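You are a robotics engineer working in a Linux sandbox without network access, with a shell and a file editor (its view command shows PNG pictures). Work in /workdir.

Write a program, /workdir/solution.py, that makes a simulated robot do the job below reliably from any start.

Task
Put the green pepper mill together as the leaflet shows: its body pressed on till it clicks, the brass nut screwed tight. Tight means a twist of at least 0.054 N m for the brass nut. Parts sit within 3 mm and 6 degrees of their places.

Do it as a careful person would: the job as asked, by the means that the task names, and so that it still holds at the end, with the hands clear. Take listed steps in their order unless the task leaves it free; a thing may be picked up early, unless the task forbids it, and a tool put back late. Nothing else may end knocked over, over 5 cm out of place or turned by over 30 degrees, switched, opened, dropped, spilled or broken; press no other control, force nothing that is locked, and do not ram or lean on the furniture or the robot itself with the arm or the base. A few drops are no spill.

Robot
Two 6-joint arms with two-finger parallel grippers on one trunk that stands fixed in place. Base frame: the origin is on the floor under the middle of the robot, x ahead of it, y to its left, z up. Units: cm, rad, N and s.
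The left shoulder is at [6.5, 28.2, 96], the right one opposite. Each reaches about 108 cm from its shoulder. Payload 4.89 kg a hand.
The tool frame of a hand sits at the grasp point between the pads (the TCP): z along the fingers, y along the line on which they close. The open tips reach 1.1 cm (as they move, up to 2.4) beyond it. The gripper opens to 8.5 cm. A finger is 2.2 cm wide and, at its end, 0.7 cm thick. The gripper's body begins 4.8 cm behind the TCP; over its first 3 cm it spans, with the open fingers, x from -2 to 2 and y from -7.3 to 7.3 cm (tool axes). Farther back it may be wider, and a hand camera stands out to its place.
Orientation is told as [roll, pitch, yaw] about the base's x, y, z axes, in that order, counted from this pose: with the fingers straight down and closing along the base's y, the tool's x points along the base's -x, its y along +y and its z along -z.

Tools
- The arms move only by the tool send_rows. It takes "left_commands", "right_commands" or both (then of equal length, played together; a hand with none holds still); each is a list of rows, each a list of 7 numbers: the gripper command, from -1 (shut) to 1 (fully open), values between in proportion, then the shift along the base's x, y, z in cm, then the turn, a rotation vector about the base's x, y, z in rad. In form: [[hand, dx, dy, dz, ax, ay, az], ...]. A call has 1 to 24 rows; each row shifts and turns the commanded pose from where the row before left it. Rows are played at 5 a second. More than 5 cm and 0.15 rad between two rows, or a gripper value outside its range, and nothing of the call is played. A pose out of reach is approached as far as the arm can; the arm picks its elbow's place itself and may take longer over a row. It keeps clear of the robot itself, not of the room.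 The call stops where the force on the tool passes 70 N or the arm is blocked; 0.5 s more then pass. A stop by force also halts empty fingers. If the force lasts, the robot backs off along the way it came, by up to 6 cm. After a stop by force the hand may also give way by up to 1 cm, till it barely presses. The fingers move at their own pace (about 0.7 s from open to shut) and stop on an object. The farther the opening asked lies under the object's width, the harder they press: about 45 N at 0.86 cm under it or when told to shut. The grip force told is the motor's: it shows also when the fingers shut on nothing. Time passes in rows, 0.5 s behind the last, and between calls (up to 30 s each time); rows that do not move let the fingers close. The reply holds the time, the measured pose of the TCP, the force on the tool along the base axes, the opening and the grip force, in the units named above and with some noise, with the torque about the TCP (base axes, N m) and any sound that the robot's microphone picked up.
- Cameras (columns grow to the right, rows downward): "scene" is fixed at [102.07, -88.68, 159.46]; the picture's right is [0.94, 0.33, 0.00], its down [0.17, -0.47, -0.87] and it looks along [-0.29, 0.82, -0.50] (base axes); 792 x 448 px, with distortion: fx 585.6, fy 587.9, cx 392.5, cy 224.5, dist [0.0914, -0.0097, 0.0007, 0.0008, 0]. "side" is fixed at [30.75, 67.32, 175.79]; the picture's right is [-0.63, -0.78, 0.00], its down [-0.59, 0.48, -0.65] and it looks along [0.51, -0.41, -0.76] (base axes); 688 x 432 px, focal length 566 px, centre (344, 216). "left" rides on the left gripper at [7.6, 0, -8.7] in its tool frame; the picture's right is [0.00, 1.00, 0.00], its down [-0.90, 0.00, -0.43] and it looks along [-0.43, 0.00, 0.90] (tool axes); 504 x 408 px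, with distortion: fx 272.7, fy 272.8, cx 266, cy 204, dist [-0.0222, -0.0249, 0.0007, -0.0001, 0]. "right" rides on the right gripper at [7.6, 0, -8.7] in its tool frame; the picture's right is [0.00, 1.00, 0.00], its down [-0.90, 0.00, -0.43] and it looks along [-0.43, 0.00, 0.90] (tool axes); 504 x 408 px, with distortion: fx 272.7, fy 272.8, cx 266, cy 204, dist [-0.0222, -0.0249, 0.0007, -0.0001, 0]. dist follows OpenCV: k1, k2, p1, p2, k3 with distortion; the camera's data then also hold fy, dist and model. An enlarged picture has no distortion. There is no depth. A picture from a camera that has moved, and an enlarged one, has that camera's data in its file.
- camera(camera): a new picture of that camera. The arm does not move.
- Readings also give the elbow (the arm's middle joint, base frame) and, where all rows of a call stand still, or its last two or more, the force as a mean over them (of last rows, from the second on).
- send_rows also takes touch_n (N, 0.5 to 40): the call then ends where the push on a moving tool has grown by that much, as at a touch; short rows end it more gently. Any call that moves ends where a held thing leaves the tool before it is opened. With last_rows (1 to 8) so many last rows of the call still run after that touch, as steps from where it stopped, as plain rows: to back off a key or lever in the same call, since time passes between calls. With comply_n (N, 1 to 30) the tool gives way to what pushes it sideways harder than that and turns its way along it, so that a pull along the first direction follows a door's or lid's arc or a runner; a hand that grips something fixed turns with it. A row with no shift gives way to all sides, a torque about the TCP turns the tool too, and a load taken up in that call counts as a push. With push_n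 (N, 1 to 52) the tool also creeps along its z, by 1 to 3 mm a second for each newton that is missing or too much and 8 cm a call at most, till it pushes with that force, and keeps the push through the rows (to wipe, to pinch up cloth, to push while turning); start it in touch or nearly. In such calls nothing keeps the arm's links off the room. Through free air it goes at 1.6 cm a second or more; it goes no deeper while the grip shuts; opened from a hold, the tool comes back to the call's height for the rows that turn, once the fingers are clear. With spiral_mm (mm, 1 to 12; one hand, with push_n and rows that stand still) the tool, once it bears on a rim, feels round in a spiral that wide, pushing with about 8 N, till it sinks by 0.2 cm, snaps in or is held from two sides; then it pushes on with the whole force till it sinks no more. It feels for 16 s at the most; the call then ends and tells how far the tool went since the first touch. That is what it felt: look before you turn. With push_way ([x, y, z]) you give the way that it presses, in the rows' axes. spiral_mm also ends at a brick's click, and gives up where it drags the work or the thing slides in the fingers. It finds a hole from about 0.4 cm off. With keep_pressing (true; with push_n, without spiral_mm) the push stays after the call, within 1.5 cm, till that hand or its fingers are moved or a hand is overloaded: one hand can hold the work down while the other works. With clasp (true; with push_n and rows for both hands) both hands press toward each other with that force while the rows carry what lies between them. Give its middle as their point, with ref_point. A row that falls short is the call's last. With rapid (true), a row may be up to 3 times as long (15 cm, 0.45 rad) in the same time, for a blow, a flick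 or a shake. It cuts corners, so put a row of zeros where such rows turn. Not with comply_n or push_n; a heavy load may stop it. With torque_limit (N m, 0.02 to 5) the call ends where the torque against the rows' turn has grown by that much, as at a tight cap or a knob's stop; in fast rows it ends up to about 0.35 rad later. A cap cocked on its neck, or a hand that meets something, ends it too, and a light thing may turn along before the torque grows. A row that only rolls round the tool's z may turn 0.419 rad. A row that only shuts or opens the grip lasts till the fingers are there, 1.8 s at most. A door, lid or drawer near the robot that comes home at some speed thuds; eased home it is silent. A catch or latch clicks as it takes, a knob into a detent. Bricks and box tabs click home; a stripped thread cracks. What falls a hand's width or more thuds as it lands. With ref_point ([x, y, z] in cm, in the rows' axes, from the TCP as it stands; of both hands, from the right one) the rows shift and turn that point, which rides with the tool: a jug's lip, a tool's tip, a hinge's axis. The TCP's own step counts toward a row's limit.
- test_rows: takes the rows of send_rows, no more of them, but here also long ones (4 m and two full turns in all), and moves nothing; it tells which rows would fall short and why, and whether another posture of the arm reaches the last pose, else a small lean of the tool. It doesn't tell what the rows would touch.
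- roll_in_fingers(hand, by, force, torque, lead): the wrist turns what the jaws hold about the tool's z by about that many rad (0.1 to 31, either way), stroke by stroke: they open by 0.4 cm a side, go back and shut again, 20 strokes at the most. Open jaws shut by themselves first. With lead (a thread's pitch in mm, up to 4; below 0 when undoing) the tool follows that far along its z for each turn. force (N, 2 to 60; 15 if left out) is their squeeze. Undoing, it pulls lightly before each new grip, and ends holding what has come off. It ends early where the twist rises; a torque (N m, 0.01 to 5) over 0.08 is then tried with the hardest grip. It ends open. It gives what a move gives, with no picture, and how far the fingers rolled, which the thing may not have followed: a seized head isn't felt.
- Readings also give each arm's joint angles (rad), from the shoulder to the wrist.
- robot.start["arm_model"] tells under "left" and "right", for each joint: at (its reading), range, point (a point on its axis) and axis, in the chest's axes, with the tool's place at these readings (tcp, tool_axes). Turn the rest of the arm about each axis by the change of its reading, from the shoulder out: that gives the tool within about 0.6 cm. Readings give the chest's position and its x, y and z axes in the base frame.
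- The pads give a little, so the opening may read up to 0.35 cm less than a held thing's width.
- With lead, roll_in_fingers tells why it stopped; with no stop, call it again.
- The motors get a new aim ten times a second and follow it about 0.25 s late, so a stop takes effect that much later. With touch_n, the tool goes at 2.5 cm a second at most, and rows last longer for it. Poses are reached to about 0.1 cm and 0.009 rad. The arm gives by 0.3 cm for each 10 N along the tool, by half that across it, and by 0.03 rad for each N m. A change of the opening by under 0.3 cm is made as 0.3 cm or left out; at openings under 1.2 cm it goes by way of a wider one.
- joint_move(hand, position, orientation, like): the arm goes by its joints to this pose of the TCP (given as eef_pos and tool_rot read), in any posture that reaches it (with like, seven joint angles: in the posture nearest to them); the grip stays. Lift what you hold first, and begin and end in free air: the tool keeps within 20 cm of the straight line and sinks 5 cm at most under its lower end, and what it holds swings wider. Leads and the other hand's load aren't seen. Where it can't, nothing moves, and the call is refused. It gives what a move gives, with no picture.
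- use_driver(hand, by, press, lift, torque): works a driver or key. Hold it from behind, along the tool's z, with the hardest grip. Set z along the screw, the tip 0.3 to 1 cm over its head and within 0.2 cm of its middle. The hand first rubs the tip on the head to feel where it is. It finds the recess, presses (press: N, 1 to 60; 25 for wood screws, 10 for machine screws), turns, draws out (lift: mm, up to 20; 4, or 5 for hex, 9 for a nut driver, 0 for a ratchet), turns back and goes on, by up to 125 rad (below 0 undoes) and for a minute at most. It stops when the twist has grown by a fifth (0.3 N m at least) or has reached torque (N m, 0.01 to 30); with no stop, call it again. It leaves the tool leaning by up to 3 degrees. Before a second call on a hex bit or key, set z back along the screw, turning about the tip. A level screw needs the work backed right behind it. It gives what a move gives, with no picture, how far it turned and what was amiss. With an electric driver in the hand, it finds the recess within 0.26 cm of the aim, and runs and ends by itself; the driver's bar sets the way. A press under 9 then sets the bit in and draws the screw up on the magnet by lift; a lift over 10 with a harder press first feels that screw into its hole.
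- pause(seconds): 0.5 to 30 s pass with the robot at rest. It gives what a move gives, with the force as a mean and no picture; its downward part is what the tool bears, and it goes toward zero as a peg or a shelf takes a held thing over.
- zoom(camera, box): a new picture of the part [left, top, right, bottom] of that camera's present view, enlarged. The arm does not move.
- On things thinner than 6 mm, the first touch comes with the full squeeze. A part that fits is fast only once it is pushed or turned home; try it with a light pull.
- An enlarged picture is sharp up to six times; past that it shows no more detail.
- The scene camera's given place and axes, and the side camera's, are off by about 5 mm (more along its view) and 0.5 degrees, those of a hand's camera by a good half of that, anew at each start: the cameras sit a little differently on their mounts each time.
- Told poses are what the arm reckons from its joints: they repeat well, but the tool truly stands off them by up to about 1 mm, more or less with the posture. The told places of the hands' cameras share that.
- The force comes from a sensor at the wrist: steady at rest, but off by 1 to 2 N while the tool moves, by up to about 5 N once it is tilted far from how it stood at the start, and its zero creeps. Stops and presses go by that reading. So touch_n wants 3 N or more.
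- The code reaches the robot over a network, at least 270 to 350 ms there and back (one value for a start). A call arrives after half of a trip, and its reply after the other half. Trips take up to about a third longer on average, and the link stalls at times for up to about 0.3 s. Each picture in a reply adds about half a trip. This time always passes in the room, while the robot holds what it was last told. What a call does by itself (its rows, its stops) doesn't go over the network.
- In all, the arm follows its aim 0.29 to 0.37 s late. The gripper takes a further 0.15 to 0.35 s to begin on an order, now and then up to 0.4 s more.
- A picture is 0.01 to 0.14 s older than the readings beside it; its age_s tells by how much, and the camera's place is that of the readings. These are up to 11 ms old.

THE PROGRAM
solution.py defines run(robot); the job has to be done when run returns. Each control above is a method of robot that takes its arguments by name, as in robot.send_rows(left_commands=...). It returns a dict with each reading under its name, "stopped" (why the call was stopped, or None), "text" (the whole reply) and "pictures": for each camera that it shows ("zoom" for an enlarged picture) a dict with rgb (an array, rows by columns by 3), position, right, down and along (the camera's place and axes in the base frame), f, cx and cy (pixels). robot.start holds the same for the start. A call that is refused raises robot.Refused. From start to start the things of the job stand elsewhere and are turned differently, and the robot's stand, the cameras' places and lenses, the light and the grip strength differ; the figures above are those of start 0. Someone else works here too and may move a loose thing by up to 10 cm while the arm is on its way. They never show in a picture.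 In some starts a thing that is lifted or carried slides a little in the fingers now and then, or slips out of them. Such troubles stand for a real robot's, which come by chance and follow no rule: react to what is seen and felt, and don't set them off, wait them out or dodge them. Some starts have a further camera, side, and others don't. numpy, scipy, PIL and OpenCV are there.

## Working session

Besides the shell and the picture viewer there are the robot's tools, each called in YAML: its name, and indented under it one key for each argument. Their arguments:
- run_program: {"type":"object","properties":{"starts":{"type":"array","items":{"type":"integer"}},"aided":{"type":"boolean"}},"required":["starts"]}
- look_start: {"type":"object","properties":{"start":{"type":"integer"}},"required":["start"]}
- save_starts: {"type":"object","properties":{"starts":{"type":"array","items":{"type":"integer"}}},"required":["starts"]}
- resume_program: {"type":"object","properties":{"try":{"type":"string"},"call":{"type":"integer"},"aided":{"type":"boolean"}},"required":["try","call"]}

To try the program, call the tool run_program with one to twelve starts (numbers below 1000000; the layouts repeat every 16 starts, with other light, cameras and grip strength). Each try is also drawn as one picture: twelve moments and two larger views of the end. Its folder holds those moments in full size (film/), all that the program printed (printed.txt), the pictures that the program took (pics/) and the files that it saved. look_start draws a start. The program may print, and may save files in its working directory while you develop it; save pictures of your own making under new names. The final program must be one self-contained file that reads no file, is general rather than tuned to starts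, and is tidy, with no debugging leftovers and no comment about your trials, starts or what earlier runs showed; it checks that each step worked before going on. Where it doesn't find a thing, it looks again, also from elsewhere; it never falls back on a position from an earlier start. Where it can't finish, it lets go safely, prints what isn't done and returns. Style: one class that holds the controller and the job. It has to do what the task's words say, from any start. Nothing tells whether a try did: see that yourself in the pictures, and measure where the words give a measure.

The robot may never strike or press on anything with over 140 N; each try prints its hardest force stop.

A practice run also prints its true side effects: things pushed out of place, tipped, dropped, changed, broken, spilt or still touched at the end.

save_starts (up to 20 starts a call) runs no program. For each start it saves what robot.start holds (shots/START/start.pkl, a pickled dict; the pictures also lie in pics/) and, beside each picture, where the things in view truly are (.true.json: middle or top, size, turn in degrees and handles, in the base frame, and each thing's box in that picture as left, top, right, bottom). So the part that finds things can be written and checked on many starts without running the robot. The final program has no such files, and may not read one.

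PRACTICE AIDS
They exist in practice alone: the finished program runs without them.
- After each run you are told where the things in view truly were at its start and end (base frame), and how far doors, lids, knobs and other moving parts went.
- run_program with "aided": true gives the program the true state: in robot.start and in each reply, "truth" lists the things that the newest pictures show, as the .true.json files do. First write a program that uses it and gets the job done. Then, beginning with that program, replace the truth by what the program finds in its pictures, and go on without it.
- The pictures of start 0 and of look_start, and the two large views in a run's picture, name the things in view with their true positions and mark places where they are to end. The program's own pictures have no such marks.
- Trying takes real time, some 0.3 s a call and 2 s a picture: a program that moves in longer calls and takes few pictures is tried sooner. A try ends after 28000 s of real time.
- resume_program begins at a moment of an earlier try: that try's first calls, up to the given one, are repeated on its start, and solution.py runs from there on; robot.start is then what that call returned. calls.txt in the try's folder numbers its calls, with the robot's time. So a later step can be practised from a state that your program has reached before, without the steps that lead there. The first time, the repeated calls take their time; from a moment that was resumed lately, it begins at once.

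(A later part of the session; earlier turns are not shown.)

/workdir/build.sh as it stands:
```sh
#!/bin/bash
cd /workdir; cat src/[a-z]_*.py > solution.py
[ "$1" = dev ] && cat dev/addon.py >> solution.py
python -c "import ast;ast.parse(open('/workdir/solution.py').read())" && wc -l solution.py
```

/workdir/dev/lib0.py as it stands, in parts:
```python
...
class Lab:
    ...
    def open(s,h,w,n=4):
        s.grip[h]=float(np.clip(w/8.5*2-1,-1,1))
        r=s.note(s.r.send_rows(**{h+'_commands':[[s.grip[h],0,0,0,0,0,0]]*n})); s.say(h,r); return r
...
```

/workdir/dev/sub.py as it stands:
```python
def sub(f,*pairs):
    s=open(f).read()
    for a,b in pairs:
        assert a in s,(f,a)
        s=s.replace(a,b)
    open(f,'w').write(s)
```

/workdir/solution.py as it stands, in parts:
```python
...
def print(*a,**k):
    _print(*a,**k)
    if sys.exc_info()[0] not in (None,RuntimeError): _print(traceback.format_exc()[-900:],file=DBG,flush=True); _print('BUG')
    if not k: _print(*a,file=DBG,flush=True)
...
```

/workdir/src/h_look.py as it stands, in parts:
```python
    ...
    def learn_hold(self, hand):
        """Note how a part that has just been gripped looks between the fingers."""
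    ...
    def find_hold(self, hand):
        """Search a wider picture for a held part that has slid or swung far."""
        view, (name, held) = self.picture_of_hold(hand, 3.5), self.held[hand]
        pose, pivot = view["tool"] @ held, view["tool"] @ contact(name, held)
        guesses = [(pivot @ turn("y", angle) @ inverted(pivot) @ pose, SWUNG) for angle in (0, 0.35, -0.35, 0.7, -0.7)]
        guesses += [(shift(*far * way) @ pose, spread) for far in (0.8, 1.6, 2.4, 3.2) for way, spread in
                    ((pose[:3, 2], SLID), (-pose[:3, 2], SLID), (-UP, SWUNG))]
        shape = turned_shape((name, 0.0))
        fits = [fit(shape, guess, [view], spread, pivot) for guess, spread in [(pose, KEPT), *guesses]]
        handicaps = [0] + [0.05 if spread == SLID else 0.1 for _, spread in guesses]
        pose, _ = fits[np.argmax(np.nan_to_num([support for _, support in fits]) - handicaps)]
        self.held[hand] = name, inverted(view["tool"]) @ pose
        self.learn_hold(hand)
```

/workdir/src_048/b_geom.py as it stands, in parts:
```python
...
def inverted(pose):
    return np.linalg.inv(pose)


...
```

```bash
cd /workdir; python - <<'E'
import sys; sys.path.insert(0,'dev')
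from sub import sub
sub('src/h_look.py',
('''        pose, _ = fits[np.argmax(np.nan_to_num([support for _, support in fits]) - handicaps)]
        self.held[hand] = name, inverted(view["tool"]) @ pose
        self.learn_hold(hand)
''','''        pose, support = fits[np.argmax(np.nan_to_num([support for _, support in fits]) - handicaps)]
        if support > 0.35:
            self.held[hand] = name, inverted(view["tool"]) @ pose
            self.learn_hold(hand)
'''))
E
cat src/c_cam.py src/d_fit.py | sed -n 1,300p
```

```text
# ------------------------------------------------------------------ pictures

def camera_pose(picture):
    pose = shift(*picture["position"])
    axes = np.transpose([picture[axis] for axis in ("right", "down", "along")])
    pose[:3, :3] = Rotation.from_matrix(axes).as_matrix()
    return pose


def project(view, points):
    """Columns, rows and depths of points in a picture."""
    x, y, z = np.moveaxis((points - view["pose"][:3, 3]) @ view["pose"][:3, :3], -1, 0)
    depth = np.maximum(z, 1e-3)
    return view["cx"] - 0.5 + view["f"] * x / depth, view["cy"] - 0.5 + view["f"] * y / depth, z


def rays(view, columns, rows):
    x, y = (columns + 0.5 - view["cx"]) / view["f"], (rows + 0.5 - view["cy"]) / view["f"]
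    return np.stack([x, y, np.ones_like(x)], -1) @ view["pose"][:3, :3].T


def on_level(view, columns, rows, height):
    """Where the rays of these pixels meet a level plane."""
    eye, way = view["pose"][:3, 3], rays(view, columns, rows)
    return eye + way * ((height - eye[2]) / way[..., 2])[..., None]


def sample(image, columns, rows):
    """Bilinear values at a 2-d array of pixel places; zero outside the picture."""
    return cv2.remap(image, columns.astype(np.float32), rows.astype(np.float32), cv2.INTER_LINEAR)


def blur(image, sigma):
    return cv2.GaussianBlur(image, (0, 0), sigma)


def clear_of_hand(view):
    """1 where the picture shows the room, 0 where it shows the hand that bears the camera."""
    if "clear" not in view:
        clear = np.ones(view["rgb"].shape[:2], np.float32)
        corners = np.array(list(itertools.product((-1, 1), repeat=3)))
        for _, to_local, half in hand_solids(view["tool"], view["opening"]):
            columns, rows, depth = project(view, mapped(inverted(to_local), corners * half))
            outline = np.clip(np.stack([columns, rows], -1)[depth > 0.3], -2e4, 2e4)
            cv2.fillConvexPoly(clear, cv2.convexHull(outline.astype(np.int32)), 0)
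        view["clear"] = cv2.erode(clear, np.ones((9, 9)))
    return view["clear"]


def level_grid(xs, ys, height):
    return np.stack(np.meshgrid(xs, ys, [height], indexing="ij"), -1)[:, :, 0]


def from_above(view, image, grid):
    """An image of a view redrawn on a level grid, and where on the grid it is valid."""
    columns, rows, depth = project(view, grid)
    return sample(image, columns, rows), (sample(clear_of_hand(view), columns, rows) > 0.99) & (depth > 1)


def small_motion(values):
    """The pose for three shifts and a rotation vector."""
    pose = shift(*values[:3])
    pose[:3, :3] = Rotation.from_rotvec(values[3:6]).as_matrix()
    return pose


def grain_matches(views, height, search):
    """Pairs of pixels in two views that show the same speck of the counter."""
    step, half = 0.08, 20
    reach = int(search / step)
    grid = level_grid(np.arange(48, 100, step), np.arange(-36, 36, step), height)
    grains = []
    for view in views:
        grey, valid = from_above(view, np.log(view["rgb"].astype(np.float32).mean(2) + 15), grid)
        grain = np.clip(blur(grey, 1.0) - blur(grey, 7.0), -0.12, 0.12)
        grains.append((grain, ndimage.minimum_filter(valid, 2 * (half + reach) + 1, mode="constant")))
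    matches = []
    for (a, (first, first_valid)), (b, (second, second_valid)) in itertools.combinations(enumerate(grains), 2):
        found = []
        for i, j in np.argwhere((first_valid & second_valid)[::36, ::36]) * 36:
            wide = half + reach
            score = cv2.matchTemplate(second[i - wide:i + wide + 1, j - wide:j + wide + 1],
                                      first[i - half:i + half + 1, j - half:j + half + 1], cv2.TM_CCOEFF_NORMED)
            _, best, _, (v, u) = cv2.minMaxLoc(score)
            if best > 0.55 and 0 < u < 2 * reach and 0 < v < 2 * reach:
                offset = [k - reach + peak_offset(*line) for k, line in
                          ((u, score[u - 1:u + 2, v]), (v, score[u, v - 1:v + 2]))]
                found.append([grid[i, j], grid[i, j] + step * np.array([*offset, 0])])
        if len(found) >= 6:
            found = np.array(found)
            matches.append((a, b, project(views[a], found[:, 0])[:2], project(views[b], found[:, 1])[:2]))
    return matches


def peak_offset(before, peak, after):
    return 0.5 * (after - before) / np.maximum(2 * peak - before - after, 1e-9)


def calibrate(views, height):
    """The camera's error on its mount, the counter's height, and how many specks agree on them."""
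    values = np.array([0, 0, 0, 0, 0, 0, height], float)
    spread = np.array([0.4, 0.4, 0.4, 0.008, 0.008, 0.008, 5.0])
    start = values.copy()

    def moved(values):
        return [dict(view, pose=view["told"] @ small_motion(values)) for view in views]

    def gaps(values):
        now = moved(values)
        return np.concatenate([(on_level(now[a], *first, values[6]) - on_level(now[b], *second, values[6]))[:, :2]
                               for a, b, first, second in matches])

    for search in (1.8, 0.5):
        matches = grain_matches(moved(values), values[6], search)
        if not matches:
            return np.eye(4), height, 0
        for scale in (0.3, 0.05):
            values = least_squares(lambda v: np.append(gaps(v), 0.03 * (v - start) / spread), values,
                                   loss="cauchy", f_scale=scale, x_scale=spread).x
    return small_motion(values), values[6], int(np.sum(length(gaps(values)) < 0.1))

# ------------------------------------------------- fitting shapes to pictures

@functools.lru_cache(None)
def section(stack):
    """Filled half-section of stacked parts, 50 cells to the cm, a little shrunk."""
    image = np.zeros((1100, 200), np.uint8)
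    for name, height in stack:
        outline = (np.array(PROFILE[name])[:, :2] + [0, height + 1]) * 50
        cv2.fillPoly(image, [np.round(outline).astype(np.int32)], 1)
    return cv2.erode(image, np.ones((5, 5))) > 0


def profile_edges(profile, eye):
    """Points and tangents of the rims and outlines that a turned shape shows to an eye."""
    corners = np.array(profile)
    start, run = corners[:, :2], np.roll(corners[:, :2], -1, 0) - corners[:, :2]
    normals = unit(run[:, ::-1] * [1, -1])
    away, bearing = np.hypot(eye[0], eye[1]), np.arctan2(eye[1], eye[0])
    points, tangents = [], []
    for k, (radius, height) in enumerate(start):
        angle = bearing + np.linspace(0, 2 * np.pi, int(12 + 22 * radius), endpoint=False)
        before, after = (n[0] * (away * np.cos(angle - bearing) - radius) + n[1] * (eye[2] - height) > 0
                         for n in normals[[k - 1, k]])
        angle = angle[(before | after if corners[k, 2] else before != after) & (radius > 0)]
        points.append(np.stack([radius * np.cos(angle), radius * np.sin(angle), height + 0 * angle], -1))
        tangents.append(np.stack([-np.sin(angle), np.cos(angle), 0 * angle], -1))
        count = int(round(length(run[k]) / 0.22))
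        if normals[k, 0] > 0.05 and count:
            radius, height = (start[k] + run[k] * (np.arange(count)[:, None] + 0.5) / count).T
            cosine = (radius[0] - normals[k, 1] * (eye[2] - height[0]) / normals[k, 0]) / max(away, 1e-6)
            for angle in bearing + np.arccos(cosine) * np.array([-1, 1]) if abs(cosine) < 1 else ():
                points.append(np.stack([radius * np.cos(angle), radius * np.sin(angle), height], -1))
                tangents.append(np.tile(unit(np.append(run[k, 0] * np.array([np.cos(angle), np.sin(angle)]),
                                                       run[k, 1])), (count, 1)))
    return np.concatenate(points), np.concatenate(tangents)


def part_edges(name, eye):
    points, tangents = profile_edges(PROFILE[name], eye)
    if name != "shaft":
        return points, tangents
    half, bottom, top = SQUARE
    turned = (points[:, 2] < bottom + 0.05) | (points[:, 2] > top - 0.05)
    square = np.array([(x, y, z) for x, y in itertools.product((-half, half), repeat=2)
                       for z in np.arange(bottom + 0.3, top, 0.4)
                       if max(x * (eye[0] - x), y * (eye[1] - y)) > 0] or np.zeros((0, 3)))
    return np.concatenate([points[turned], square]), np.concatenate([tangents[turned], np.tile(UP, (len(square), 1))])


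def sight_lines(points, eye, reach):
    steps = np.linspace(0.06, 1, 48) ** 2 * reach + 0.05
    return points[:, None] + unit(eye - points)[:, None] * steps[:, None]


def turned_shape(*stack):
    """The edge model of parts, given as (name, height), that stand on one axis."""
    def edges(eye):
        pieces = [part_edges(name, eye - height * UP) for name, height in stack]
        points = np.concatenate([piece[0] + height * UP for piece, (_, height) in zip(pieces, stack)])
        tangents = np.concatenate([piece[1] for piece in pieces])
        path, filled = sight_lines(points, eye, 9.0), section(stack)
        row = np.clip(np.round((path[..., 2] + 1) * 50), 0, filled.shape[0] - 1).astype(int)
        column = np.clip(np.round(length(path[..., :2]) * 50), 0, filled.shape[1] - 1).astype(int)
        seen = ~filled[row, column].any(1)
        return points[seen], tangents[seen]
    return edges


def wire_shape(lines):
    """The edge model of straight lines, each given by its two ends."""
    points, tangents = [], []
    for start, end in np.array(lines, float):
        count = max(4, int(length(end - start) / 0.15))
        points.append(start + (end - start) * (np.arange(count)[:, None] + 0.5) / count)
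        tangents.append(np.tile(unit(end - start), (count, 1)))
    return lambda eye: (np.concatenate(points), np.concatenate(tangents))


def tones(view):
    """Brightness and two colour differences, on a logarithmic scale."""
    red, green, blue = np.moveaxis(np.log(view["rgb"].astype(np.float32) + 14), -1, 0)
    return np.stack([(red + green + blue) / 3, 2.0 * (red - green), 1.3 * (green - blue)], -1)


def edge_peaks(view, points, tangents, reach):
    """For each model point the way across its edge, and offsets and strengths of picture edges that way."""
    if "slopes" not in view:
        smooth = blur(tones(view), 1.3)
        view["slopes"] = np.gradient(smooth, axis=1), np.gradient(smooth, axis=0)
    across = unit(np.cross(points - view["pose"][:3, 3], tangents))
    pixel = np.median(project(view, points)[2]) / view["f"]
    offsets = np.linspace(-reach, reach, 2 * int(np.clip(reach / pixel, 8, 160)) + 1)
    columns, rows, _ = project(view, points[:, None] + across[:, None] * offsets[:, None])
    way = unit(np.stack([columns[:, -1] - columns[:, 0], rows[:, -1] - rows[:, 0]]).T).T[:, :, None, None]
    right, down = (sample(slope, columns, rows) for slope in view["slopes"])
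    contrast = length(right * way[0] + down * way[1]) - 0.8 * length(down * way[0] - right * way[1])
    before, here, after = contrast[:, :-2], contrast[:, 1:-1], contrast[:, 2:]
    peaks = np.where((here > before) & (here >= after) & (here > 0), here, 0)
    places = offsets[1:-1] + (offsets[1] - offsets[0]) * peak_offset(before, here, after)
    best = np.argsort(-peaks, 1)[:, :8]
    peaks, places = np.take_along_axis(peaks, best, 1), np.take_along_axis(places, best, 1)
    return across, np.where(peaks > 0, places, 9.0), peaks ** 2 / (peaks ** 2 + 0.022 ** 2)


def shown_edges(shape, pose, view, hiders):
    """The model's points and tangents that a picture can show."""
    eye = view["pose"][:3, 3]
    points, tangents = shape(mapped(inverted(pose), eye[None])[0])
    points, tangents = mapped(pose, points), tangents @ pose[:3, :3].T
    columns, rows, depth = project(view, points)
    height, width = view["rgb"].shape[:2]
    shown = (columns > 3) & (columns < width - 4) & (rows > 3) & (rows < height - 4) & (depth > 2)
    path = sight_lines(points, eye, 0.8 * np.median(length(points - eye)))
    for solid in [*hiders, *view.get("hiders", ())]:
        shown &= distance(path, solid).min(1) > 0
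    return points[shown], tangents[shown]


def fit(shape, pose, views, spread, pivot=None, hiders=()):
    """Move a shape onto the edges in pictures.

    spread tells how far it is expected to shift along and to turn about the axes of pivot.
    Gives the pose and its support: the share of the shape's edges that the pictures bear out (nan if all are hidden).
    """
    pivot = pose if pivot is None else pivot
    spread, found, support = np.array(spread, float), np.zeros(6), 0.0
    random = np.random.default_rng(0)

    def placed(values):
        return pivot @ small_motion(values * spread) @ inverted(pivot) @ pose

    for starts, width in ((240, 2.5), (24, 0.6), (1, 0.0)):
        gains, places, strengths = [], [], []
        for view in views:
            points, tangents = shown_edges(shape, placed(found), view, hiders)
            if len(points) < 12:
                continue
            across, arms = unit(np.cross(points - view["pose"][:3, 3], tangents)), points - pivot[:3, 3]
            gain = np.hstack([across @ pivot[:3, :3], np.cross(arms, across) @ pivot[:3, :3]]) * spread
            _, place, strength = edge_peaks(view, points, tangents, 0.15 + width * length(gain).max())
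            gains.append(gain), places.append(place + (gain @ found)[:, None]), strengths.append(strength)
        if not gains:
            return pose, np.nan
        gain, place, strength = (np.concatenate(rows) for rows in (gains, places, strengths))
        if starts > 1:
            some = random.permutation(len(gain))[:160]
            gain, place, strength = gain[some], place[some], strength[some]
        guesses = found + 0.5 * width * random.normal(size=(starts, 6)) * (np.arange(starts) > 0)[:, None]
        for tolerance in np.geomspace(0.04 + 0.05 * width, 0.03, 8):
            for keep in (False, True):
                misses = place - (guesses @ gain.T)[..., None]
                weights = strength * np.exp(-0.5 * (misses / tolerance) ** 2)
                shares = weights.max(-1).mean(-1)
                if keep:
                    order = np.argsort(0.5 * dot(guesses, guesses) - 60 * shares)[:max(1, 2 * len(guesses) // 3)]
                    guesses, support = guesses[order], float(shares[order[0]])
                    continue
                weights *= 60 / len(gain) / tolerance ** 2 / np.maximum(weights.sum(-1, keepdims=True), 1)
                normal = np.einsum("hn,ni,nj->hij", weights.sum(-1), gain, gain, optimize=True) + np.eye(6)
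                guesses = np.linalg.solve(normal, (dot(weights, place) @ gain)[..., None])[..., 0]
        found = guesses[0]
    return placed(found), support


def imprint(shape, pose, view):
    """The edge model of a part as one picture shows it, which is truer than its drawing from that side."""
    points, tangents = shown_edges(shape, pose, view, ())
    if len(points) < 24:
        return shape
    across, places, strengths = edge_peaks(view, points, tangents, 0.15)
    strengths = strengths * np.exp(-0.5 * (places / 0.05) ** 2)
    clear = strengths.max(1) > 0.2
    points = points + across * np.take_along_axis(places, strengths.argmax(1)[:, None], 1)
    edges = mapped(inverted(pose), points[clear]), tangents[clear] @ pose[:3, :3]
    return lambda eye: edges
```

```bash
cd /workdir; ./build.sh; awk 'length>120{print FILENAME": "FNR}' solution.py; python - <<'E'
import ast,re,collections
s=open('solution.py').read(); t=ast.parse(s)
names=collections.Counter(re.findall(r'[A-Za-z_]\w*',s))
defs=[n.name for n in ast.walk(t) if isinstance(n,(ast.FunctionDef,ast.ClassDef))]
tops=[x.id for n in t.body if isinstance(n,ast.Assign) for tg in n.targets for x in ast.walk(tg) if isinstance(x,ast.Name)]
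print('unused',[d for d in defs+tops if names[d]<2])
for n in ast.walk(t):
    if isinstance(n,ast.FunctionDef):
        used={x.id for x in ast.walk(n) if isinstance(x,ast.Name) and isinstance(x.ctx,ast.Load)}
        st={x.id for x in ast.walk(n) if isinstance(x,ast.Name) and isinstance(x.ctx,ast.Store)}|{a.arg for a in n.args.args}
        u=st-used-{'_','self'}
        if u: print(n.name,u)
E
grep -n "#" solution.py | grep -v "# ---" ; rm -rf src_057; cp -r src src_057
```

```text
2012 solution.py
unused ['__init__']
23:# Half-sections of the parts: corners (radius, height, whether the corner shows as a line).
41:# Edges of the fully open pads, in the tool frame.
49:# The leaflet's easel: half its depth and length, its height, and how far behind its middle the top edge lies.
52:# Half the length, width and height of the block in which the shaft stands.
55:# Cylinders (radius, bottom, top) that cover each thing.
60:# The leaflet's order, and how high above the counter each part comes to rest (the nut: before it is turned).
68:# The spring's underside is dark, so its bright patch lies this much higher than it does.
71:# How wide each part is where it is held, and the wider places (bottom, top, width) that serve if need be.
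76:# Colours as tones (see there) over those of the counter: middle and spread.
181:# Among the spheres that cover an arm and its hand: the arm's, those below its elbow, the hand's bulky ones.
```

run_program:
  starts: [212,213,214,215,216,217,218,219,220,221,222,223]

```text
start 212: the program ran to its end; ended at 794 s after 325 calls; force stops 0; side effects: none; picture: runs/057_start212/film.png
truly, at the start (base frame, cm): mill foot middle [82.7, 0.9, 91.3], turned 141.0 degrees; mill shaft middle [82.0, -15.8, 99.7], turned -126.0 degrees; grinding ring middle [80.2, -7.2, 90.9], turned 165.0 degrees; mill spring middle [83.5, 8.2, 91.2], turned -85.0 degrees; shaft guide middle [70.9, 17.3, 91.3], turned 174.0 degrees; green mill top middle [72.0, -12.0, 92.2], turned -112.0 degrees; green mill body middle [84.6, 15.1, 92.7], turned -169.0 degrees; brass nut middle [73.1, 4.2, 90.8], turned -156.0 degrees; leaflet middle [83.0, 44.0, 103.3], turned -90.0 degrees; shaft rack middle [81.9, -15.8, 90.9], turned -126.0 degrees; dish cloth middle [81.7, -33.2, 90.1], its own corners [[69.6, -20.8, 90.3], [69.1, -44.5, 90.1], [93.0, -45.1, 90.1], [93.5, -21.4, 90.1]], 100% lying open
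truly, at the end (base frame, cm): mill foot middle [73.6, -2.7, 91.3], turned 171.0 degrees; mill shaft middle [73.7, -2.7, 99.6], turned -134.0 degrees; grinding ring middle [73.6, -2.7, 92.5], turned 31.0 degrees; mill spring middle [73.6, -2.7, 94.4], turned -172.0 degrees; shaft guide middle [73.6, -2.7, 102.9], turned 154.0 degrees; green mill top middle [73.7, -2.7, 105.3], turned -131.0 degrees; green mill body middle [73.6, -2.7, 97.2], turned 151.0 degrees; brass nut middle [73.7, -2.7, 108.3], turned -142.0 degrees
truly, parts that move: salt mill head turns from 0 (shut) to 360 (open) degrees: 0 at the start, 0 to 0 on the way, 0 at the end; salt mill nut turns from 0 (shut) to 180 (open) degrees: 0 at the start, 0 to 0 on the way, 0 at the end; kitchen scale tare button slides from 0 (shut) to 2 (open) mm: -0 at the start, -0 to -0 on the way, -0 at the end

start 213: the program ran to its end; ended at 810 s after 353 calls; force stops 0; side effects: none; picture: runs/057_start213/film.png
truly, at the start (base frame, cm): mill foot middle [71.5, -4.8, 91.3], turned 35.0 degrees; mill shaft middle [72.2, -25.5, 99.7], turned -103.0 degrees; grinding ring middle [73.2, -16.5, 90.9], turned -54.0 degrees; mill spring middle [62.6, -2.3, 91.2], turned 59.0 degrees; shaft guide middle [62.4, -18.2, 91.3], turned 137.0 degrees; green mill top middle [57.0, -3.1, 92.2], turned -80.0 degrees; green mill body middle [71.9, 6.0, 95.6], turned -101.0 degrees; brass nut middle [61.8, -25.2, 90.8], turned 106.0 degrees; shaft rack middle [72.2, -25.5, 90.9], turned -103.0 degrees; dish cloth middle [66.7, -43.2, 90.1], its own corners [[54.6, -30.8, 90.3], [54.1, -54.5, 90.1], [78.0, -55.1, 90.1], [78.5, -31.4, 90.1]], 100% lying open; leaflet middle [66.2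, 32.8, 103.3], turned -89.0 degrees
truly, at the end (base frame, cm): mill foot middle [71.6, -4.8, 91.3], turned 35.0 degrees; mill shaft middle [71.6, -4.8, 99.6], turned -49.0 degrees; grinding ring middle [71.5, -4.8, 92.5], turned -70.0 degrees; mill spring middle [71.6, -4.8, 94.4], turned 77.0 degrees; shaft guide middle [71.7, -4.8, 102.9], turned 139.0 degrees; green mill top middle [71.6, -4.8, 105.3], turned -49.0 degrees; green mill body middle [71.6, -4.8, 97.2], turned -96.0 degrees; brass nut middle [71.6, -4.8, 108.3], turned 103.0 degrees; leaflet middle [66.2, 32.8, 103.3], turned -89.0 degrees
truly, parts that move: salt mill nut turns from 0 (shut) to 180 (open) degrees: 0 at the start, 0 to 0 on the way, 0 at the end; salt mill head turns from 0 (shut) to 360 (open) degrees: 0 at the start, 0 to 0 on the way, 0 at the end; kitchen scale tare button slides from 0 (shut) to 2 (open) mm: -0 at the start, -0 to -0 on the way, -0 at the end; kettle switch turns from 0 (shut) to 14 (open) degrees: 0 at the start, 0 to 0 on the way, 0 at the end
Trouble: the spring isn't where it was.

start 214: the program ran to its end; ended at 786 s after 329 calls; force stops 0; side effects: none; picture: runs/057_start214/film.png
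truly, at the start (base frame, cm): mill foot middle [72.0, 0.1, 91.3], turned 135.0 degrees; mill shaft middle [80.1, -12.1, 99.7], turned -83.0 degrees; grinding ring middle [68.9, -13.5, 90.9], turned -106.0 degrees; mill spring middle [65.0, 3.1, 91.2], turned -152.0 degrees; shaft guide middle [63.2, -7.1, 91.3], turned 58.0 degrees; green mill top middle [69.9, 9.9, 92.2], turned -93.0 degrees; green mill body middle [77.8, 14.2, 92.7], turned 89.0 degrees; brass nut middle [63.1, 16.4, 90.8], turned -13.0 degrees; dish cloth middle [71.7, -33.2, 90.1], its own corners [[59.6, -20.8, 90.3], [59.1, -44.5, 90.1], [83.0, -45.1, 90.1], [83.5, -21.4, 90.1]], 100% lying open; leaflet middle [73.0, 44.0, 103.3], turned -90.0 degrees; shaft rack middle [80.1, -12.1, 90.9], turned -83.0 degrees
truly, at the end (base frame, cm): mill foot middle [72.0, 0.1, 91.3], turned 135.0 degrees; mill shaft middle [72.1, 0.0, 99.6], turned -69.0 degrees; grinding ring middle [72.0, 0.1, 92.5], turned -108.0 degrees; mill spring middle [72.2, 0.1, 94.4], turned -164.0 degrees; shaft guide middle [72.0, 0.1, 102.9], turned 29.0 degrees; green mill top middle [72.1, 0.1, 105.3], turned -69.0 degrees; green mill body middle [72.0, 0.1, 97.2], turned 179.0 degrees; brass nut middle [72.1, 0.0, 108.3], turned -50.0 degrees
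truly, parts that move: salt mill nut turns from 0 (shut) to 180 (open) degrees: 0 at the start, 0 to 0 on the way, 0 at the end; salt mill head turns from 0 (shut) to 360 (open) degrees: 0 at the start, 0 to 0 on the way, 0 at the end; kitchen scale tare button slides from 0 (shut) to 2 (open) mm: -0 at the start, -0 to -0 on the way, -0 at the end; kettle switch turns from 0 (shut) to 14 (open) degrees: 0 at the start, 0 to 0 on the way, 0 at the end

start 215: the program ran to its end; ended at 856 s after 372 calls; force stops 0; side effects: none; picture: runs/057_start215/film.png
truly, at the start (base frame, cm): mill foot middle [76.4, 5.6, 91.3], turned -88.0 degrees; mill shaft middle [78.6, -4.8, 99.7], turned -103.0 degrees; grinding ring middle [70.1, -6.2, 90.9], turned -165.0 degrees; mill spring middle [71.2, -1.2, 91.2], turned -157.0 degrees; shaft guide middle [63.6, 0.4, 91.3], turned 133.0 degrees; green mill top middle [70.6, 16.2, 92.2], turned 166.0 degrees; green mill body middle [80.0, 14.0, 95.6], turned -90.0 degrees; brass nut middle [65.2, -18.6, 90.8], turned 117.0 degrees; leaflet middle [71.0, 44.6, 103.3], turned -86.0 degrees; dish cloth middle [71.7, -33.2, 90.1], its own corners [[59.6, -20.8, 90.3], [59.1, -44.5, 90.1], [83.0, -45.1, 90.1], [83.5, -21.4, 90.1]], 100% lying open; shaft rack middle [78.6, -4.8, 90.9], turned -103.0 degrees
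truly, at the end (base frame, cm): mill foot middle [77.4, -14.1, 91.3], turned -43.0 degrees; mill shaft middle [77.4, -14.1, 99.6], turned -131.0 degrees; grinding ring middle [77.4, -14.1, 92.5], turned 169.0 degrees; mill spring middle [77.4, -14.0, 94.4], turned -163.0 degrees; shaft guide middle [77.4, -14.1, 102.9], turned 132.0 degrees; green mill top middle [77.4, -14.1, 105.3], turned 142.0 degrees; green mill body middle [77.4, -14.1, 97.2], turned -156.0 degrees; brass nut middle [77.4, -14.1, 108.3], turned 106.0 degrees; leaflet middle [71.0, 44.6, 103.3], turned -86.0 degrees
truly, parts that move: salt mill nut turns from 0 (shut) to 180 (open) degrees: 0 at the start, 0 to 0 on the way, 0 at the end; salt mill head turns from 0 (shut) to 360 (open) degrees: 0 at the start, 0 to 0 on the way, 0 at the end; kettle switch turns from 0 (shut) to 14 (open) degrees: 0 at the start, 0 to 0 on the way, 0 at the end; kitchen scale tare button slides from 0 (shut) to 2 (open) mm: -0 at the start, -0 to -0 on the way, -0 at the end; kettle lid turns from 0 (shut) to 82 (open) degrees: -0 at the start, -0 to -0 on the way, -0 at the end
Trouble: the body isn't where it was.
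Trouble: there is no seat under the body.

start 216: the program ran to its end; ended at 834 s after 360 calls; force stops 0; side effects: none; picture: runs/057_start216/film.png
truly, at the start (base frame, cm): mill foot middle [71.6, -1.1, 91.3], turned -163.0 degrees; mill shaft middle [73.1, -16.7, 99.7], turned -56.0 degrees; grinding ring middle [60.9, -20.9, 90.9], turned 143.0 degrees; mill spring middle [64.0, 3.8, 91.2], turned -34.0 degrees; shaft guide middle [57.7, 12.9, 91.3], turned -180.0 degrees; green mill top middle [65.8, 11.7, 92.2], turned 38.0 degrees; green mill body middle [74.4, 10.5, 95.6], turned -88.0 degrees; brass nut middle [64.1, -9.6, 90.8], turned -144.0 degrees; shaft rack middle [73.1, -16.7, 90.9], turned -56.0 degrees; dish cloth middle [66.7, -38.2, 90.1], its own corners [[54.6, -25.8, 90.3], [54.1, -49.5, 90.1], [78.0, -50.1, 90.1], [78.5, -26.4, 90.1]], 100% lying open; leaflet middle [66.6, 38.8, 103.3], turned -87.0 degrees; oven glove middle [90.1, -38.9, 91.4], turned -85.0 degrees
truly, at the end (base frame, cm): mill foot middle [71.6, -1.1, 91.3], turned -163.0 degrees; mill shaft middle [71.7, -1.1, 99.6], turned -56.0 degrees; grinding ring middle [71.6, -1.1, 92.5], turned 153.0 degrees; mill spring middle [71.6, -1.2, 94.4], turned -45.0 degrees; shaft guide middle [71.7, -1.1, 102.9], turned -180.0 degrees; green mill top middle [71.6, -1.1, 105.3], turned 34.0 degrees; green mill body middle [71.6, -1.1, 97.2], turned -87.0 degrees; brass nut middle [71.7, -1.1, 108.3], turned -110.0 degrees; leaflet middle [66.6, 38.8, 103.3], turned -87.0 degrees
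truly, parts that move: salt mill nut turns from 0 (shut) to 180 (open) degrees: 0 at the start, 0 to 0 on the way, 0 at the end; salt mill head turns from 0 (shut) to 360 (open) degrees: 0 at the start, 0 to 0 on the way, 0 at the end; kitchen scale tare button slides from 0 (shut) to 2 (open) mm: -0 at the start, -0 to -0 on the way, -0 at the end; kettle switch turns from 0 (shut) to 14 (open) degrees: 0 at the start, 0 to 0 on the way, 0 at the end
Trouble: the body isn't where it was.

start 217: the program ran to its end; ended at 807 s after 359 calls; force stops 0; side effects: none; picture: runs/057_start217/film.png
truly, at the start (base frame, cm): mill foot middle [65.4, 13.0, 91.3], turned 62.0 degrees; mill shaft middle [73.6, -5.1, 99.7], turned -122.0 degrees; grinding ring middle [57.2, 14.9, 90.9], turned 162.0 degrees; mill spring middle [72.6, 2.8, 91.2], turned 71.0 degrees; shaft guide middle [64.1, 0.4, 91.3], turned 71.0 degrees; green mill top middle [65.7, 22.3, 92.2], turned 9.0 degrees; green mill body middle [74.7, 21.1, 95.6], turned -87.0 degrees; brass nut middle [57.5, 4.0, 90.8], turned -60.0 degrees; leaflet middle [68.0, 49.0, 103.3], turned -90.0 degrees; shaft rack middle [73.6, -5.1, 90.9], turned -122.0 degrees; salt mill nut middle [93.0, 44.0, 108.4], turned to 0.0 degrees (shut 0.0, open 180.0); dish cloth middle [66.7, -28.2, 90.1], its own corners [[54.6, -15.8, 90.3], [54.1, -39.5, 90.1], [78.0, -40.1, 90.1], [78.5, -16.4, 90.1]], 100% lying open; salt mill head middle [93.0, 44.0, 105.2], turned to 0.0 degrees (shut 0.0, open 360.0); salt mill middle [93.0, 44.0, 96.3], turned -90.0 degrees
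truly, at the end (base frame, cm): mill foot middle [73.5, 10.8, 91.3], turned 58.0 degrees; mill shaft middle [73.5, 10.8, 99.6], turned -144.0 degrees; grinding ring middle [73.5, 10.8, 92.5], turned 150.0 degrees; mill spring middle [73.6, 10.9, 94.4], turned 49.0 degrees; shaft guide middle [73.5, 10.8, 102.9], turned 99.0 degrees; green mill top middle [73.5, 10.8, 105.3], turned -51.0 degrees; green mill body middle [73.5, 10.8, 97.2], turned -108.0 degrees; brass nut middle [73.5, 10.8, 108.3], turned -69.0 degrees; leaflet middle [68.0, 49.0, 103.3], turned -90.0 degrees; dish cloth middle [66.7, -28.2, 90.1], its own corners [[54.6, -15.8, 90.3], [54.1, -39.5, 90.1], [78.0, -40.1, 90.1], [78.5, -16.4, 90.1]], 100% lying open
truly, parts that move: salt mill nut turns from 0 (shut) to 180 (open) degrees: 0 at the start, 0 to 0 on the way, 0 at the end; salt mill head turns from 0 (shut) to 360 (open) degrees: 0 at the start, 0 to 0 on the way, 0 at the end
Trouble: the foot slipped out of the fingers.
Trouble: the foot isn't where it was.

start 218: the program ran to its end; ended at 732 s after 309 calls; force stops 0; side effects: none; picture: runs/057_start218/film.png
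truly, at the start (base frame, cm): mill foot middle [63.8, -3.9, 91.3], turned 6.0 degrees; mill shaft middle [79.4, -3.7, 99.7], turned -109.0 degrees; grinding ring middle [62.1, 15.1, 90.9], turned 112.0 degrees; mill spring middle [66.5, -18.5, 91.2], turned 66.0 degrees; shaft guide middle [64.1, 3.9, 91.3], turned 87.0 degrees; green mill top middle [71.9, 13.9, 92.2], turned 121.0 degrees; green mill body middle [80.0, 14.0, 95.6], turned -90.0 degrees; brass nut middle [74.1, 5.2, 90.8], turned -17.0 degrees; leaflet middle [71.4, 42.8, 103.3], turned -88.0 degrees
truly, at the end (base frame, cm): mill foot middle [63.8, -3.9, 91.3], turned 6.0 degrees; mill shaft middle [63.8, -3.9, 99.6], turned -130.0 degrees; grinding ring middle [63.8, -3.9, 92.5], turned 81.0 degrees; mill spring middle [63.8, -3.9, 94.4], turned 70.0 degrees; shaft guide middle [63.8, -4.0, 102.9], turned 100.0 degrees; green mill top middle [63.8, -3.9, 105.3], turned 140.0 degrees; green mill body middle [63.8, -3.9, 97.2], turned -137.0 degrees; brass nut middle [63.8, -3.9, 108.3], turned -30.0 degrees; leaflet middle [71.4, 42.8, 103.3], turned -88.0 degrees
truly, parts that move: salt mill nut turns from 0 (shut) to 180 (open) degrees: 0 at the start, 0 to 0 on the way, 0 at the end; salt mill head turns from 0 (shut) to 360 (open) degrees: 0 at the start, 0 to 0 on the way, 0 at the end

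start 219: the program ran to its end; ended at 771 s after 330 calls; force stops 0; side effects: none; picture: runs/057_start219/film.png
truly, at the start (base frame, cm): mill foot middle [81.4, -1.0, 91.3], turned 13.0 degrees; mill shaft middle [87.2, -10.2, 99.7], turned -80.0 degrees; grinding ring middle [73.1, -7.8, 90.9], turned -121.0 degrees; mill spring middle [77.9, -15.4, 91.2], turned -49.0 degrees; shaft guide middle [74.7, 15.3, 91.3], turned -6.0 degrees; green mill top middle [72.1, 6.4, 92.2], turned 54.0 degrees; green mill body middle [84.7, 13.9, 92.7], turned -120.0 degrees; brass nut middle [87.1, -17.9, 90.8], turned 90.0 degrees; leaflet middle [81.4, 43.7, 103.3], turned -90.0 degrees; dish cloth middle [81.7, -33.2, 90.1], its own corners [[69.6, -20.8, 90.3], [69.1, -44.5, 90.1], [93.0, -45.1, 90.1], [93.5, -21.4, 90.1]], 100% lying open
truly, at the end (base frame, cm): mill foot middle [72.5, -1.2, 91.3], turned 13.0 degrees; mill shaft middle [72.5, -1.2, 99.6], turned -54.0 degrees; grinding ring middle [72.5, -1.2, 92.5], turned -133.0 degrees; mill spring middle [72.5, -1.2, 94.4], turned -31.0 degrees; shaft guide middle [72.5, -1.2, 102.9], turned -69.0 degrees; green mill top middle [72.5, -1.2, 105.3], turned 127.0 degrees; green mill body middle [72.5, -1.2, 97.2], turned 150.0 degrees; brass nut middle [72.5, -1.2, 108.3], turned 109.0 degrees
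truly, parts that move: kitchen scale tare button slides from 0 (shut) to 2 (open) mm: -0 at the start, -0 to -0 on the way, -0 at the end; salt mill head turns from 0 (shut) to 360 (open) degrees: 0 at the start, 0 to 0 on the way, 0 at the end; salt mill nut turns from 0 (shut) to 180 (open) degrees: 0 at the start, 0 to 0 on the way, 0 at the end

start 220: the program ran to its end; ended at 852 s after 377 calls; force stops 0; side effects: none; picture: runs/057_start220/film.png
truly, at the start (base frame, cm): mill foot middle [81.8, 9.9, 91.3], turned -166.0 degrees; mill shaft middle [89.0, 0.4, 99.7], turned -81.0 degrees; grinding ring middle [77.9, -1.7, 90.9], turned 16.0 degrees; mill spring middle [76.8, -6.9, 91.2], turned 176.0 degrees; shaft guide middle [72.2, 12.0, 91.3], turned 12.0 degrees; green mill top middle [76.9, 24.4, 92.2], turned 68.0 degrees; green mill body middle [89.7, 22.4, 95.6], turned -94.0 degrees; brass nut middle [86.5, -8.3, 90.8], turned -61.0 degrees; dish cloth middle [81.7, -23.2, 90.1], its own corners [[69.6, -10.8, 90.3], [69.1, -34.5, 90.1], [93.0, -35.1, 90.1], [93.5, -11.4, 90.1]], 100% lying open
truly, at the end (base frame, cm): mill foot middle [73.6, 4.7, 91.3], turned -166.0 degrees; mill shaft middle [73.6, 4.7, 99.6], turned -66.0 degrees; grinding ring middle [73.5, 4.6, 92.5], turned -31.0 degrees; mill spring middle [73.6, 4.8, 94.4], turned -169.0 degrees; shaft guide middle [73.6, 4.7, 102.9], turned 22.0 degrees; green mill top middle [73.6, 4.7, 105.3], turned 24.0 degrees; green mill body middle [73.6, 4.7, 97.2], turned -142.0 degrees; brass nut middle [73.6, 4.7, 108.3], turned -55.0 degrees
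truly, parts that move: kitchen scale tare button slides from 0 (shut) to 2 (open) mm: -0 at the start, -0 to -0 on the way, -0 at the end; kettle switch turns from 0 (shut) to 14 (open) degrees: 0 at the start, 0 to 0 on the way, 0 at the end; salt mill nut turns from 0 (shut) to 180 (open) degrees: 0 at the start, 0 to 0 on the way, 0 at the end; salt mill head turns from 0 (shut) to 360 (open) degrees: 0 at the start, 0 to 0 on the way, 0 at the end
Trouble: the spring slipped out of the fingers.

start 221: the program ran to its end; ended at 886 s after 359 calls; force stops 0; side effects: none; picture: runs/057_start221/film.png
truly, at the start (base frame, cm): mill foot middle [81.6, 1.8, 91.3], turned 61.0 degrees; mill shaft middle [85.2, -11.8, 99.7], turned -90.0 degrees; grinding ring middle [75.4, -14.4, 90.9], turned 110.0 degrees; mill spring middle [67.5, 7.6, 91.2], turned 136.0 degrees; shaft guide middle [68.8, 13.7, 91.3], turned 69.0 degrees; green mill top middle [71.7, -5.2, 92.2], turned 33.0 degrees; green mill body middle [79.4, 14.1, 92.7], turned -53.0 degrees; brass nut middle [68.3, 3.0, 90.8], turned -119.0 degrees; leaflet middle [76.9, 44.3, 103.3], turned -90.0 degrees; dish cloth middle [76.7, -33.2, 90.1], its own corners [[64.6, -20.8, 90.3], [64.1, -44.5, 90.1], [88.0, -45.1, 90.1], [88.5, -21.4, 90.1]], 100% lying open
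truly, at the end (base frame, cm): mill foot middle [68.4, -12.8, 91.3], turned 61.0 degrees; mill shaft middle [68.3, -12.8, 99.6], turned -72.0 degrees; grinding ring middle [68.3, -12.7, 92.5], turned 108.0 degrees; mill spring middle [68.4, -12.8, 94.4], turned 166.0 degrees; shaft guide middle [68.4, -12.8, 102.9], turned 59.0 degrees; green mill top middle [68.3, -12.9, 105.3], turned 108.0 degrees; green mill body middle [68.4, -12.8, 97.2], turned 149.0 degrees; brass nut middle [68.3, -12.8, 108.3], turned -83.0 degrees
truly, parts that move: salt mill head turns from 0 (shut) to 360 (open) degrees: 0 at the start, 0 to 0 on the way, 0 at the end; salt mill nut turns from 0 (shut) to 180 (open) degrees: 0 at the start, 0 to 0 on the way, 0 at the end; kitchen scale tare button slides from 0 (shut) to 2 (open) mm: -0 at the start, -0 to -0 on the way, -0 at the end; kettle switch turns from 0 (shut) to 14 (open) degrees: 0 at the start, 0 to 0 on the way, 0 at the end
Trouble: the nut isn't where it was.

start 222: the program ran to its end; ended at 948 s after 385 calls; force stops 0; side effects: none; picture: runs/057_start222/film.png
truly, at the start (base frame, cm): mill foot middle [85.7, 5.9, 91.3], turned -87.0 degrees; mill shaft middle [86.0, -5.0, 99.7], turned -64.0 degrees; grinding ring middle [73.5, -10.5, 90.9], turned 54.0 degrees; mill spring middle [79.5, -14.3, 91.2], turned 60.0 degrees; shaft guide middle [74.6, 2.0, 91.3], turned -92.0 degrees; green mill top middle [76.1, 16.8, 92.2], turned -19.0 degrees; green mill body middle [85.1, 16.5, 92.7], turned 83.0 degrees; brass nut middle [78.8, 10.5, 90.8], turned 86.0 degrees; dish cloth middle [81.7, -33.2, 90.1], its own corners [[69.6, -20.8, 90.3], [69.1, -44.5, 90.1], [93.0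, -45.1, 90.1], [93.5, -21.4, 90.1]], 100% lying open; shaft rack middle [86.0, -5.0, 90.9], turned -64.0 degrees; leaflet middle [81.0, 44.6, 103.3], turned -94.0 degrees
truly, at the end (base frame, cm): mill foot middle [72.3, -4.4, 91.3], turned -60.0 degrees; mill shaft middle [72.3, -4.4, 99.6], turned -54.0 degrees; grinding ring middle [72.4, -4.4, 92.5], turned 12.0 degrees; mill spring middle [72.4, -4.3, 94.4], turned 74.0 degrees; shaft guide middle [72.4, -4.4, 102.9], turned -80.0 degrees; green mill top middle [72.4, -4.4, 105.3], turned 125.0 degrees; green mill body middle [72.3, -4.4, 97.2], turned 160.0 degrees; brass nut middle [72.3, -4.4, 108.3], turned 81.0 degrees
truly, parts that move: salt mill head turns from 0 (shut) to 360 (open) degrees: 0 at the start, 0 to 0 on the way, 0 at the end; salt mill nut turns from 0 (shut) to 180 (open) degrees: 0 at the start, 0 to 0 on the way, 0 at the end; kitchen scale tare button slides from 0 (shut) to 2 (open) mm: -0 at the start, -0 to -0 on the way, -0 at the end
Trouble: the top slipped out of the fingers.

start 223: the program ran to its end; ended at 837 s after 352 calls; force stops 0; side effects: none; picture: runs/057_start223/film.png
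truly, at the start (base frame, cm): mill foot middle [77.7, -9.1, 91.3], turned -4.0 degrees; mill shaft middle [79.8, -17.5, 99.7], turned -90.0 degrees; grinding ring middle [68.9, -26.8, 90.9], turned 148.0 degrees; mill spring middle [69.3, -2.4, 91.2], turned -173.0 degrees; shaft guide middle [62.4, -14.7, 91.3], turned -97.0 degrees; green mill top middle [68.7, 7.4, 92.2], turned 8.0 degrees; green mill body middle [78.1, 6.9, 92.7], turned -175.0 degrees; brass nut middle [71.1, -18.0, 90.8], turned 110.0 degrees; leaflet middle [71.1, 33.1, 103.3], turned -90.0 degrees; dish cloth middle [71.7, -43.2, 90.1], its own corners [[59.6, -30.8, 90.3], [59.1, -54.5, 90.1], [83.0, -55.1, 90.1], [83.5, -31.4, 90.1]], 100% lying open; shaft rack middle [79.8, -17.5, 90.9], turned -90.0 degrees
truly, at the end (base frame, cm): mill foot middle [77.7, -9.1, 91.3], turned -4.0 degrees; mill shaft middle [77.7, -9.1, 99.6], turned -76.0 degrees; grinding ring middle [77.7, -9.0, 92.5], turned 145.0 degrees; mill spring middle [77.7, -9.1, 94.4], turned 169.0 degrees; shaft guide middle [77.8, -9.0, 102.9], turned -86.0 degrees; green mill top middle [77.8, -9.1, 105.3], turned 16.0 degrees; green mill body middle [77.7, -9.1, 97.2], turned 177.0 degrees; brass nut middle [77.7, -9.1, 108.3], turned 117.0 degrees; leaflet middle [71.1, 33.1, 103.3], turned -90.0 degrees
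truly, parts that move: salt mill nut turns from 0 (shut) to 180 (open) degrees: 0 at the start, 0 to 0 on the way, 0 at the end; salt mill head turns from 0 (shut) to 360 (open) degrees: 0 at the start, 0 to 0 on the way, 0 at the end; kitchen scale tare button slides from 0 (shut) to 2 (open) mm: -0 at the start, -0 to -0 on the way, -0 at the end
Trouble: the top isn't where it was.
```

```bash
cd /workdir; cmp solution.py runs/057_start215/solution.py && echo same; grep -c . runs/057_start215/calls.txt; grep -n "left the tool\|snap\|twist\|thud\|force" runs/057_start215/calls.txt | head -20; sed -n 1,3p runs/057_start215/calls.txt | cut -c1-200; cat dev/zs.py
```

```text
same
372
1 2.1 s send_rows
2 4.0 s send_rows
3 4.3 s zoom
# zs.py RUN cols scale idx...: montage of the program's zoom pictures of an unlogged run
import glob,sys
sys.path.insert(0,'/workdir/dev'); from mont import mont
r='/workdir/runs/'+sys.argv[1]
z=[l.split() for l in open(r+'/calls.txt') if 'zoom' in l]; P=sorted(glob.glob(r+'/pics/*_zoom.png'))
if len(sys.argv)==2: print(' '.join(f'{i}:{l[0]}@{float(l[1]):.0f}' for i,l in enumerate(z)))
else:
    k=list(map(int,sys.argv[4:])); mont([P[i] for i in k],int(sys.argv[2]),'/workdir/pics/a.png',float(sys.argv[3]),[f'{i} {z[i][1]}' for i in k])
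```

View /workdir/runs/057_start215/film.png

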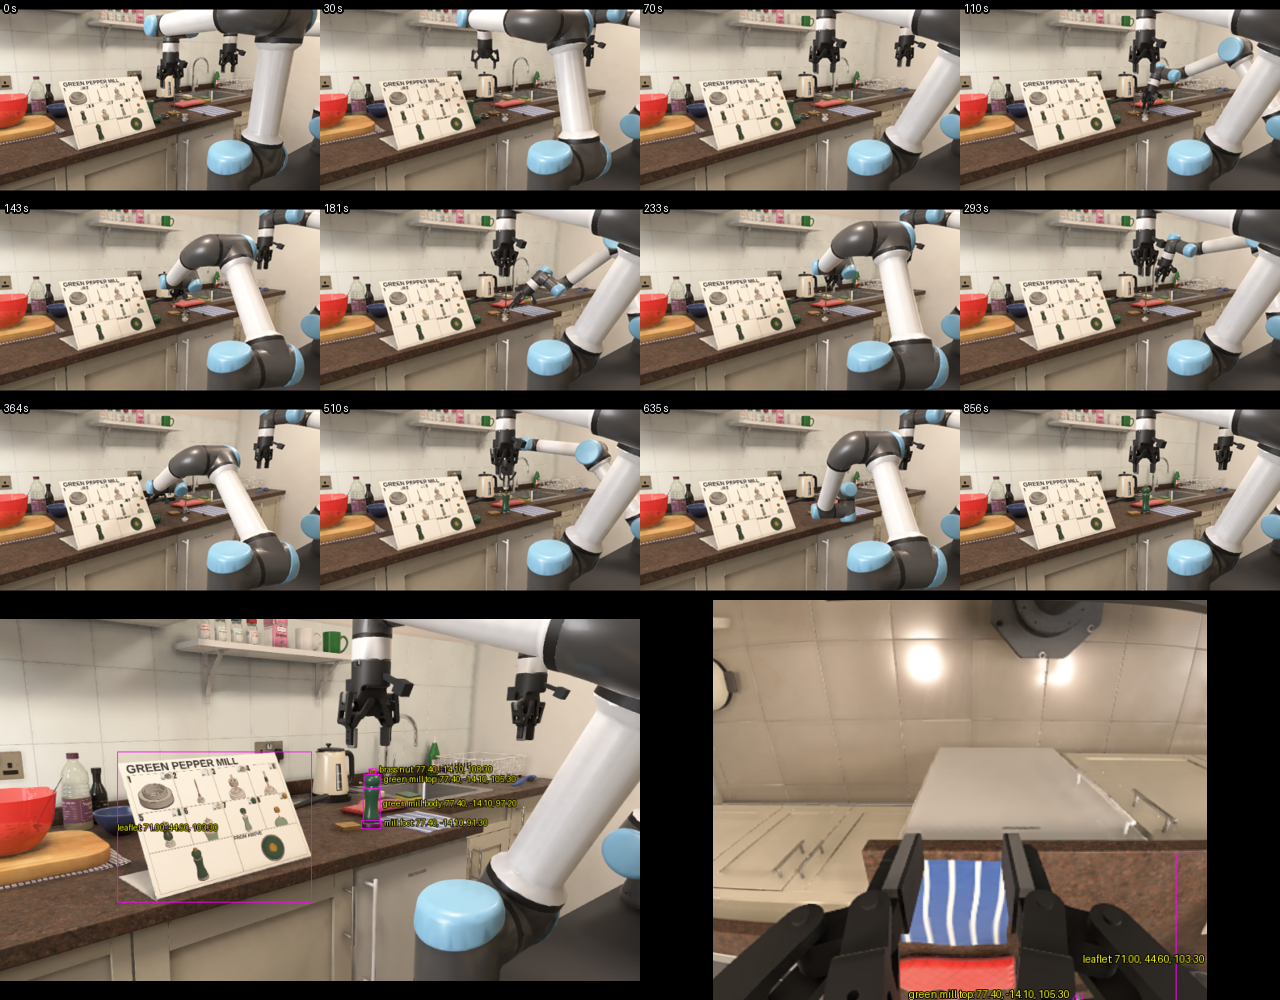

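```bash
cd /workdir; python dev/zs.py 057_start215 | tr ' ' '\n' | awk -F@ '$2>335 && $2<530' | tr '\n' ' '
```

```text
72:180@336 73:183@344 74:185@347 75:188@352 76:190@355 77:193@360 78:196@364 79:198@366 80:201@375 81:202@376 82:208@391 83:214@407 84:216@412 85:217@413 86:219@419 87:220@419 88:226@435 89:231@444 90:235@456 91:237@458 92:244@474 93:246@477 94:249@481 95:251@483 96:254@488 97:257@491 98:259@493 99:262@502 100:263@502 101:268@513 102:273@522 103:275@525 104:277@528 
```

```bash
cd /workdir; python dev/zs.py 057_start215 4 0.6 80 81 82 83 84 85 86 87 88 89 90 91 92 93 94 95; sed -n 219,245p runs/057_start215/calls.txt | tr '\n' ';'
```

```text
219 418.8 s zoom;220 419.3 s zoom;221 420.6 s send_rows;222 422.4 s send_rows;223 427.5 s send_rows;224 433.2 s send_rows;225 434.5 s send_rows;226 434.8 s zoom;227 436.2 s send_rows;228 440.6 s send_rows;229 442.3 s send_rows;230 444.2 s send_rows;231 444.5 s zoom;232 449.5 s send_rows;233 451.2 s send_rows;234 455.3 s send_rows;235 455.6 s zoom;236 458.0 s send_rows;237 458.3 s zoom;238 460.7 s send_rows;239 464.6 s send_rows;240 467.3 s send_rows;241 470.6 s send_rows;242 472.1 s send_rows;243 473.9 s send_rows;244 474.2 s zoom;245 476.6 s send_rows;
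```

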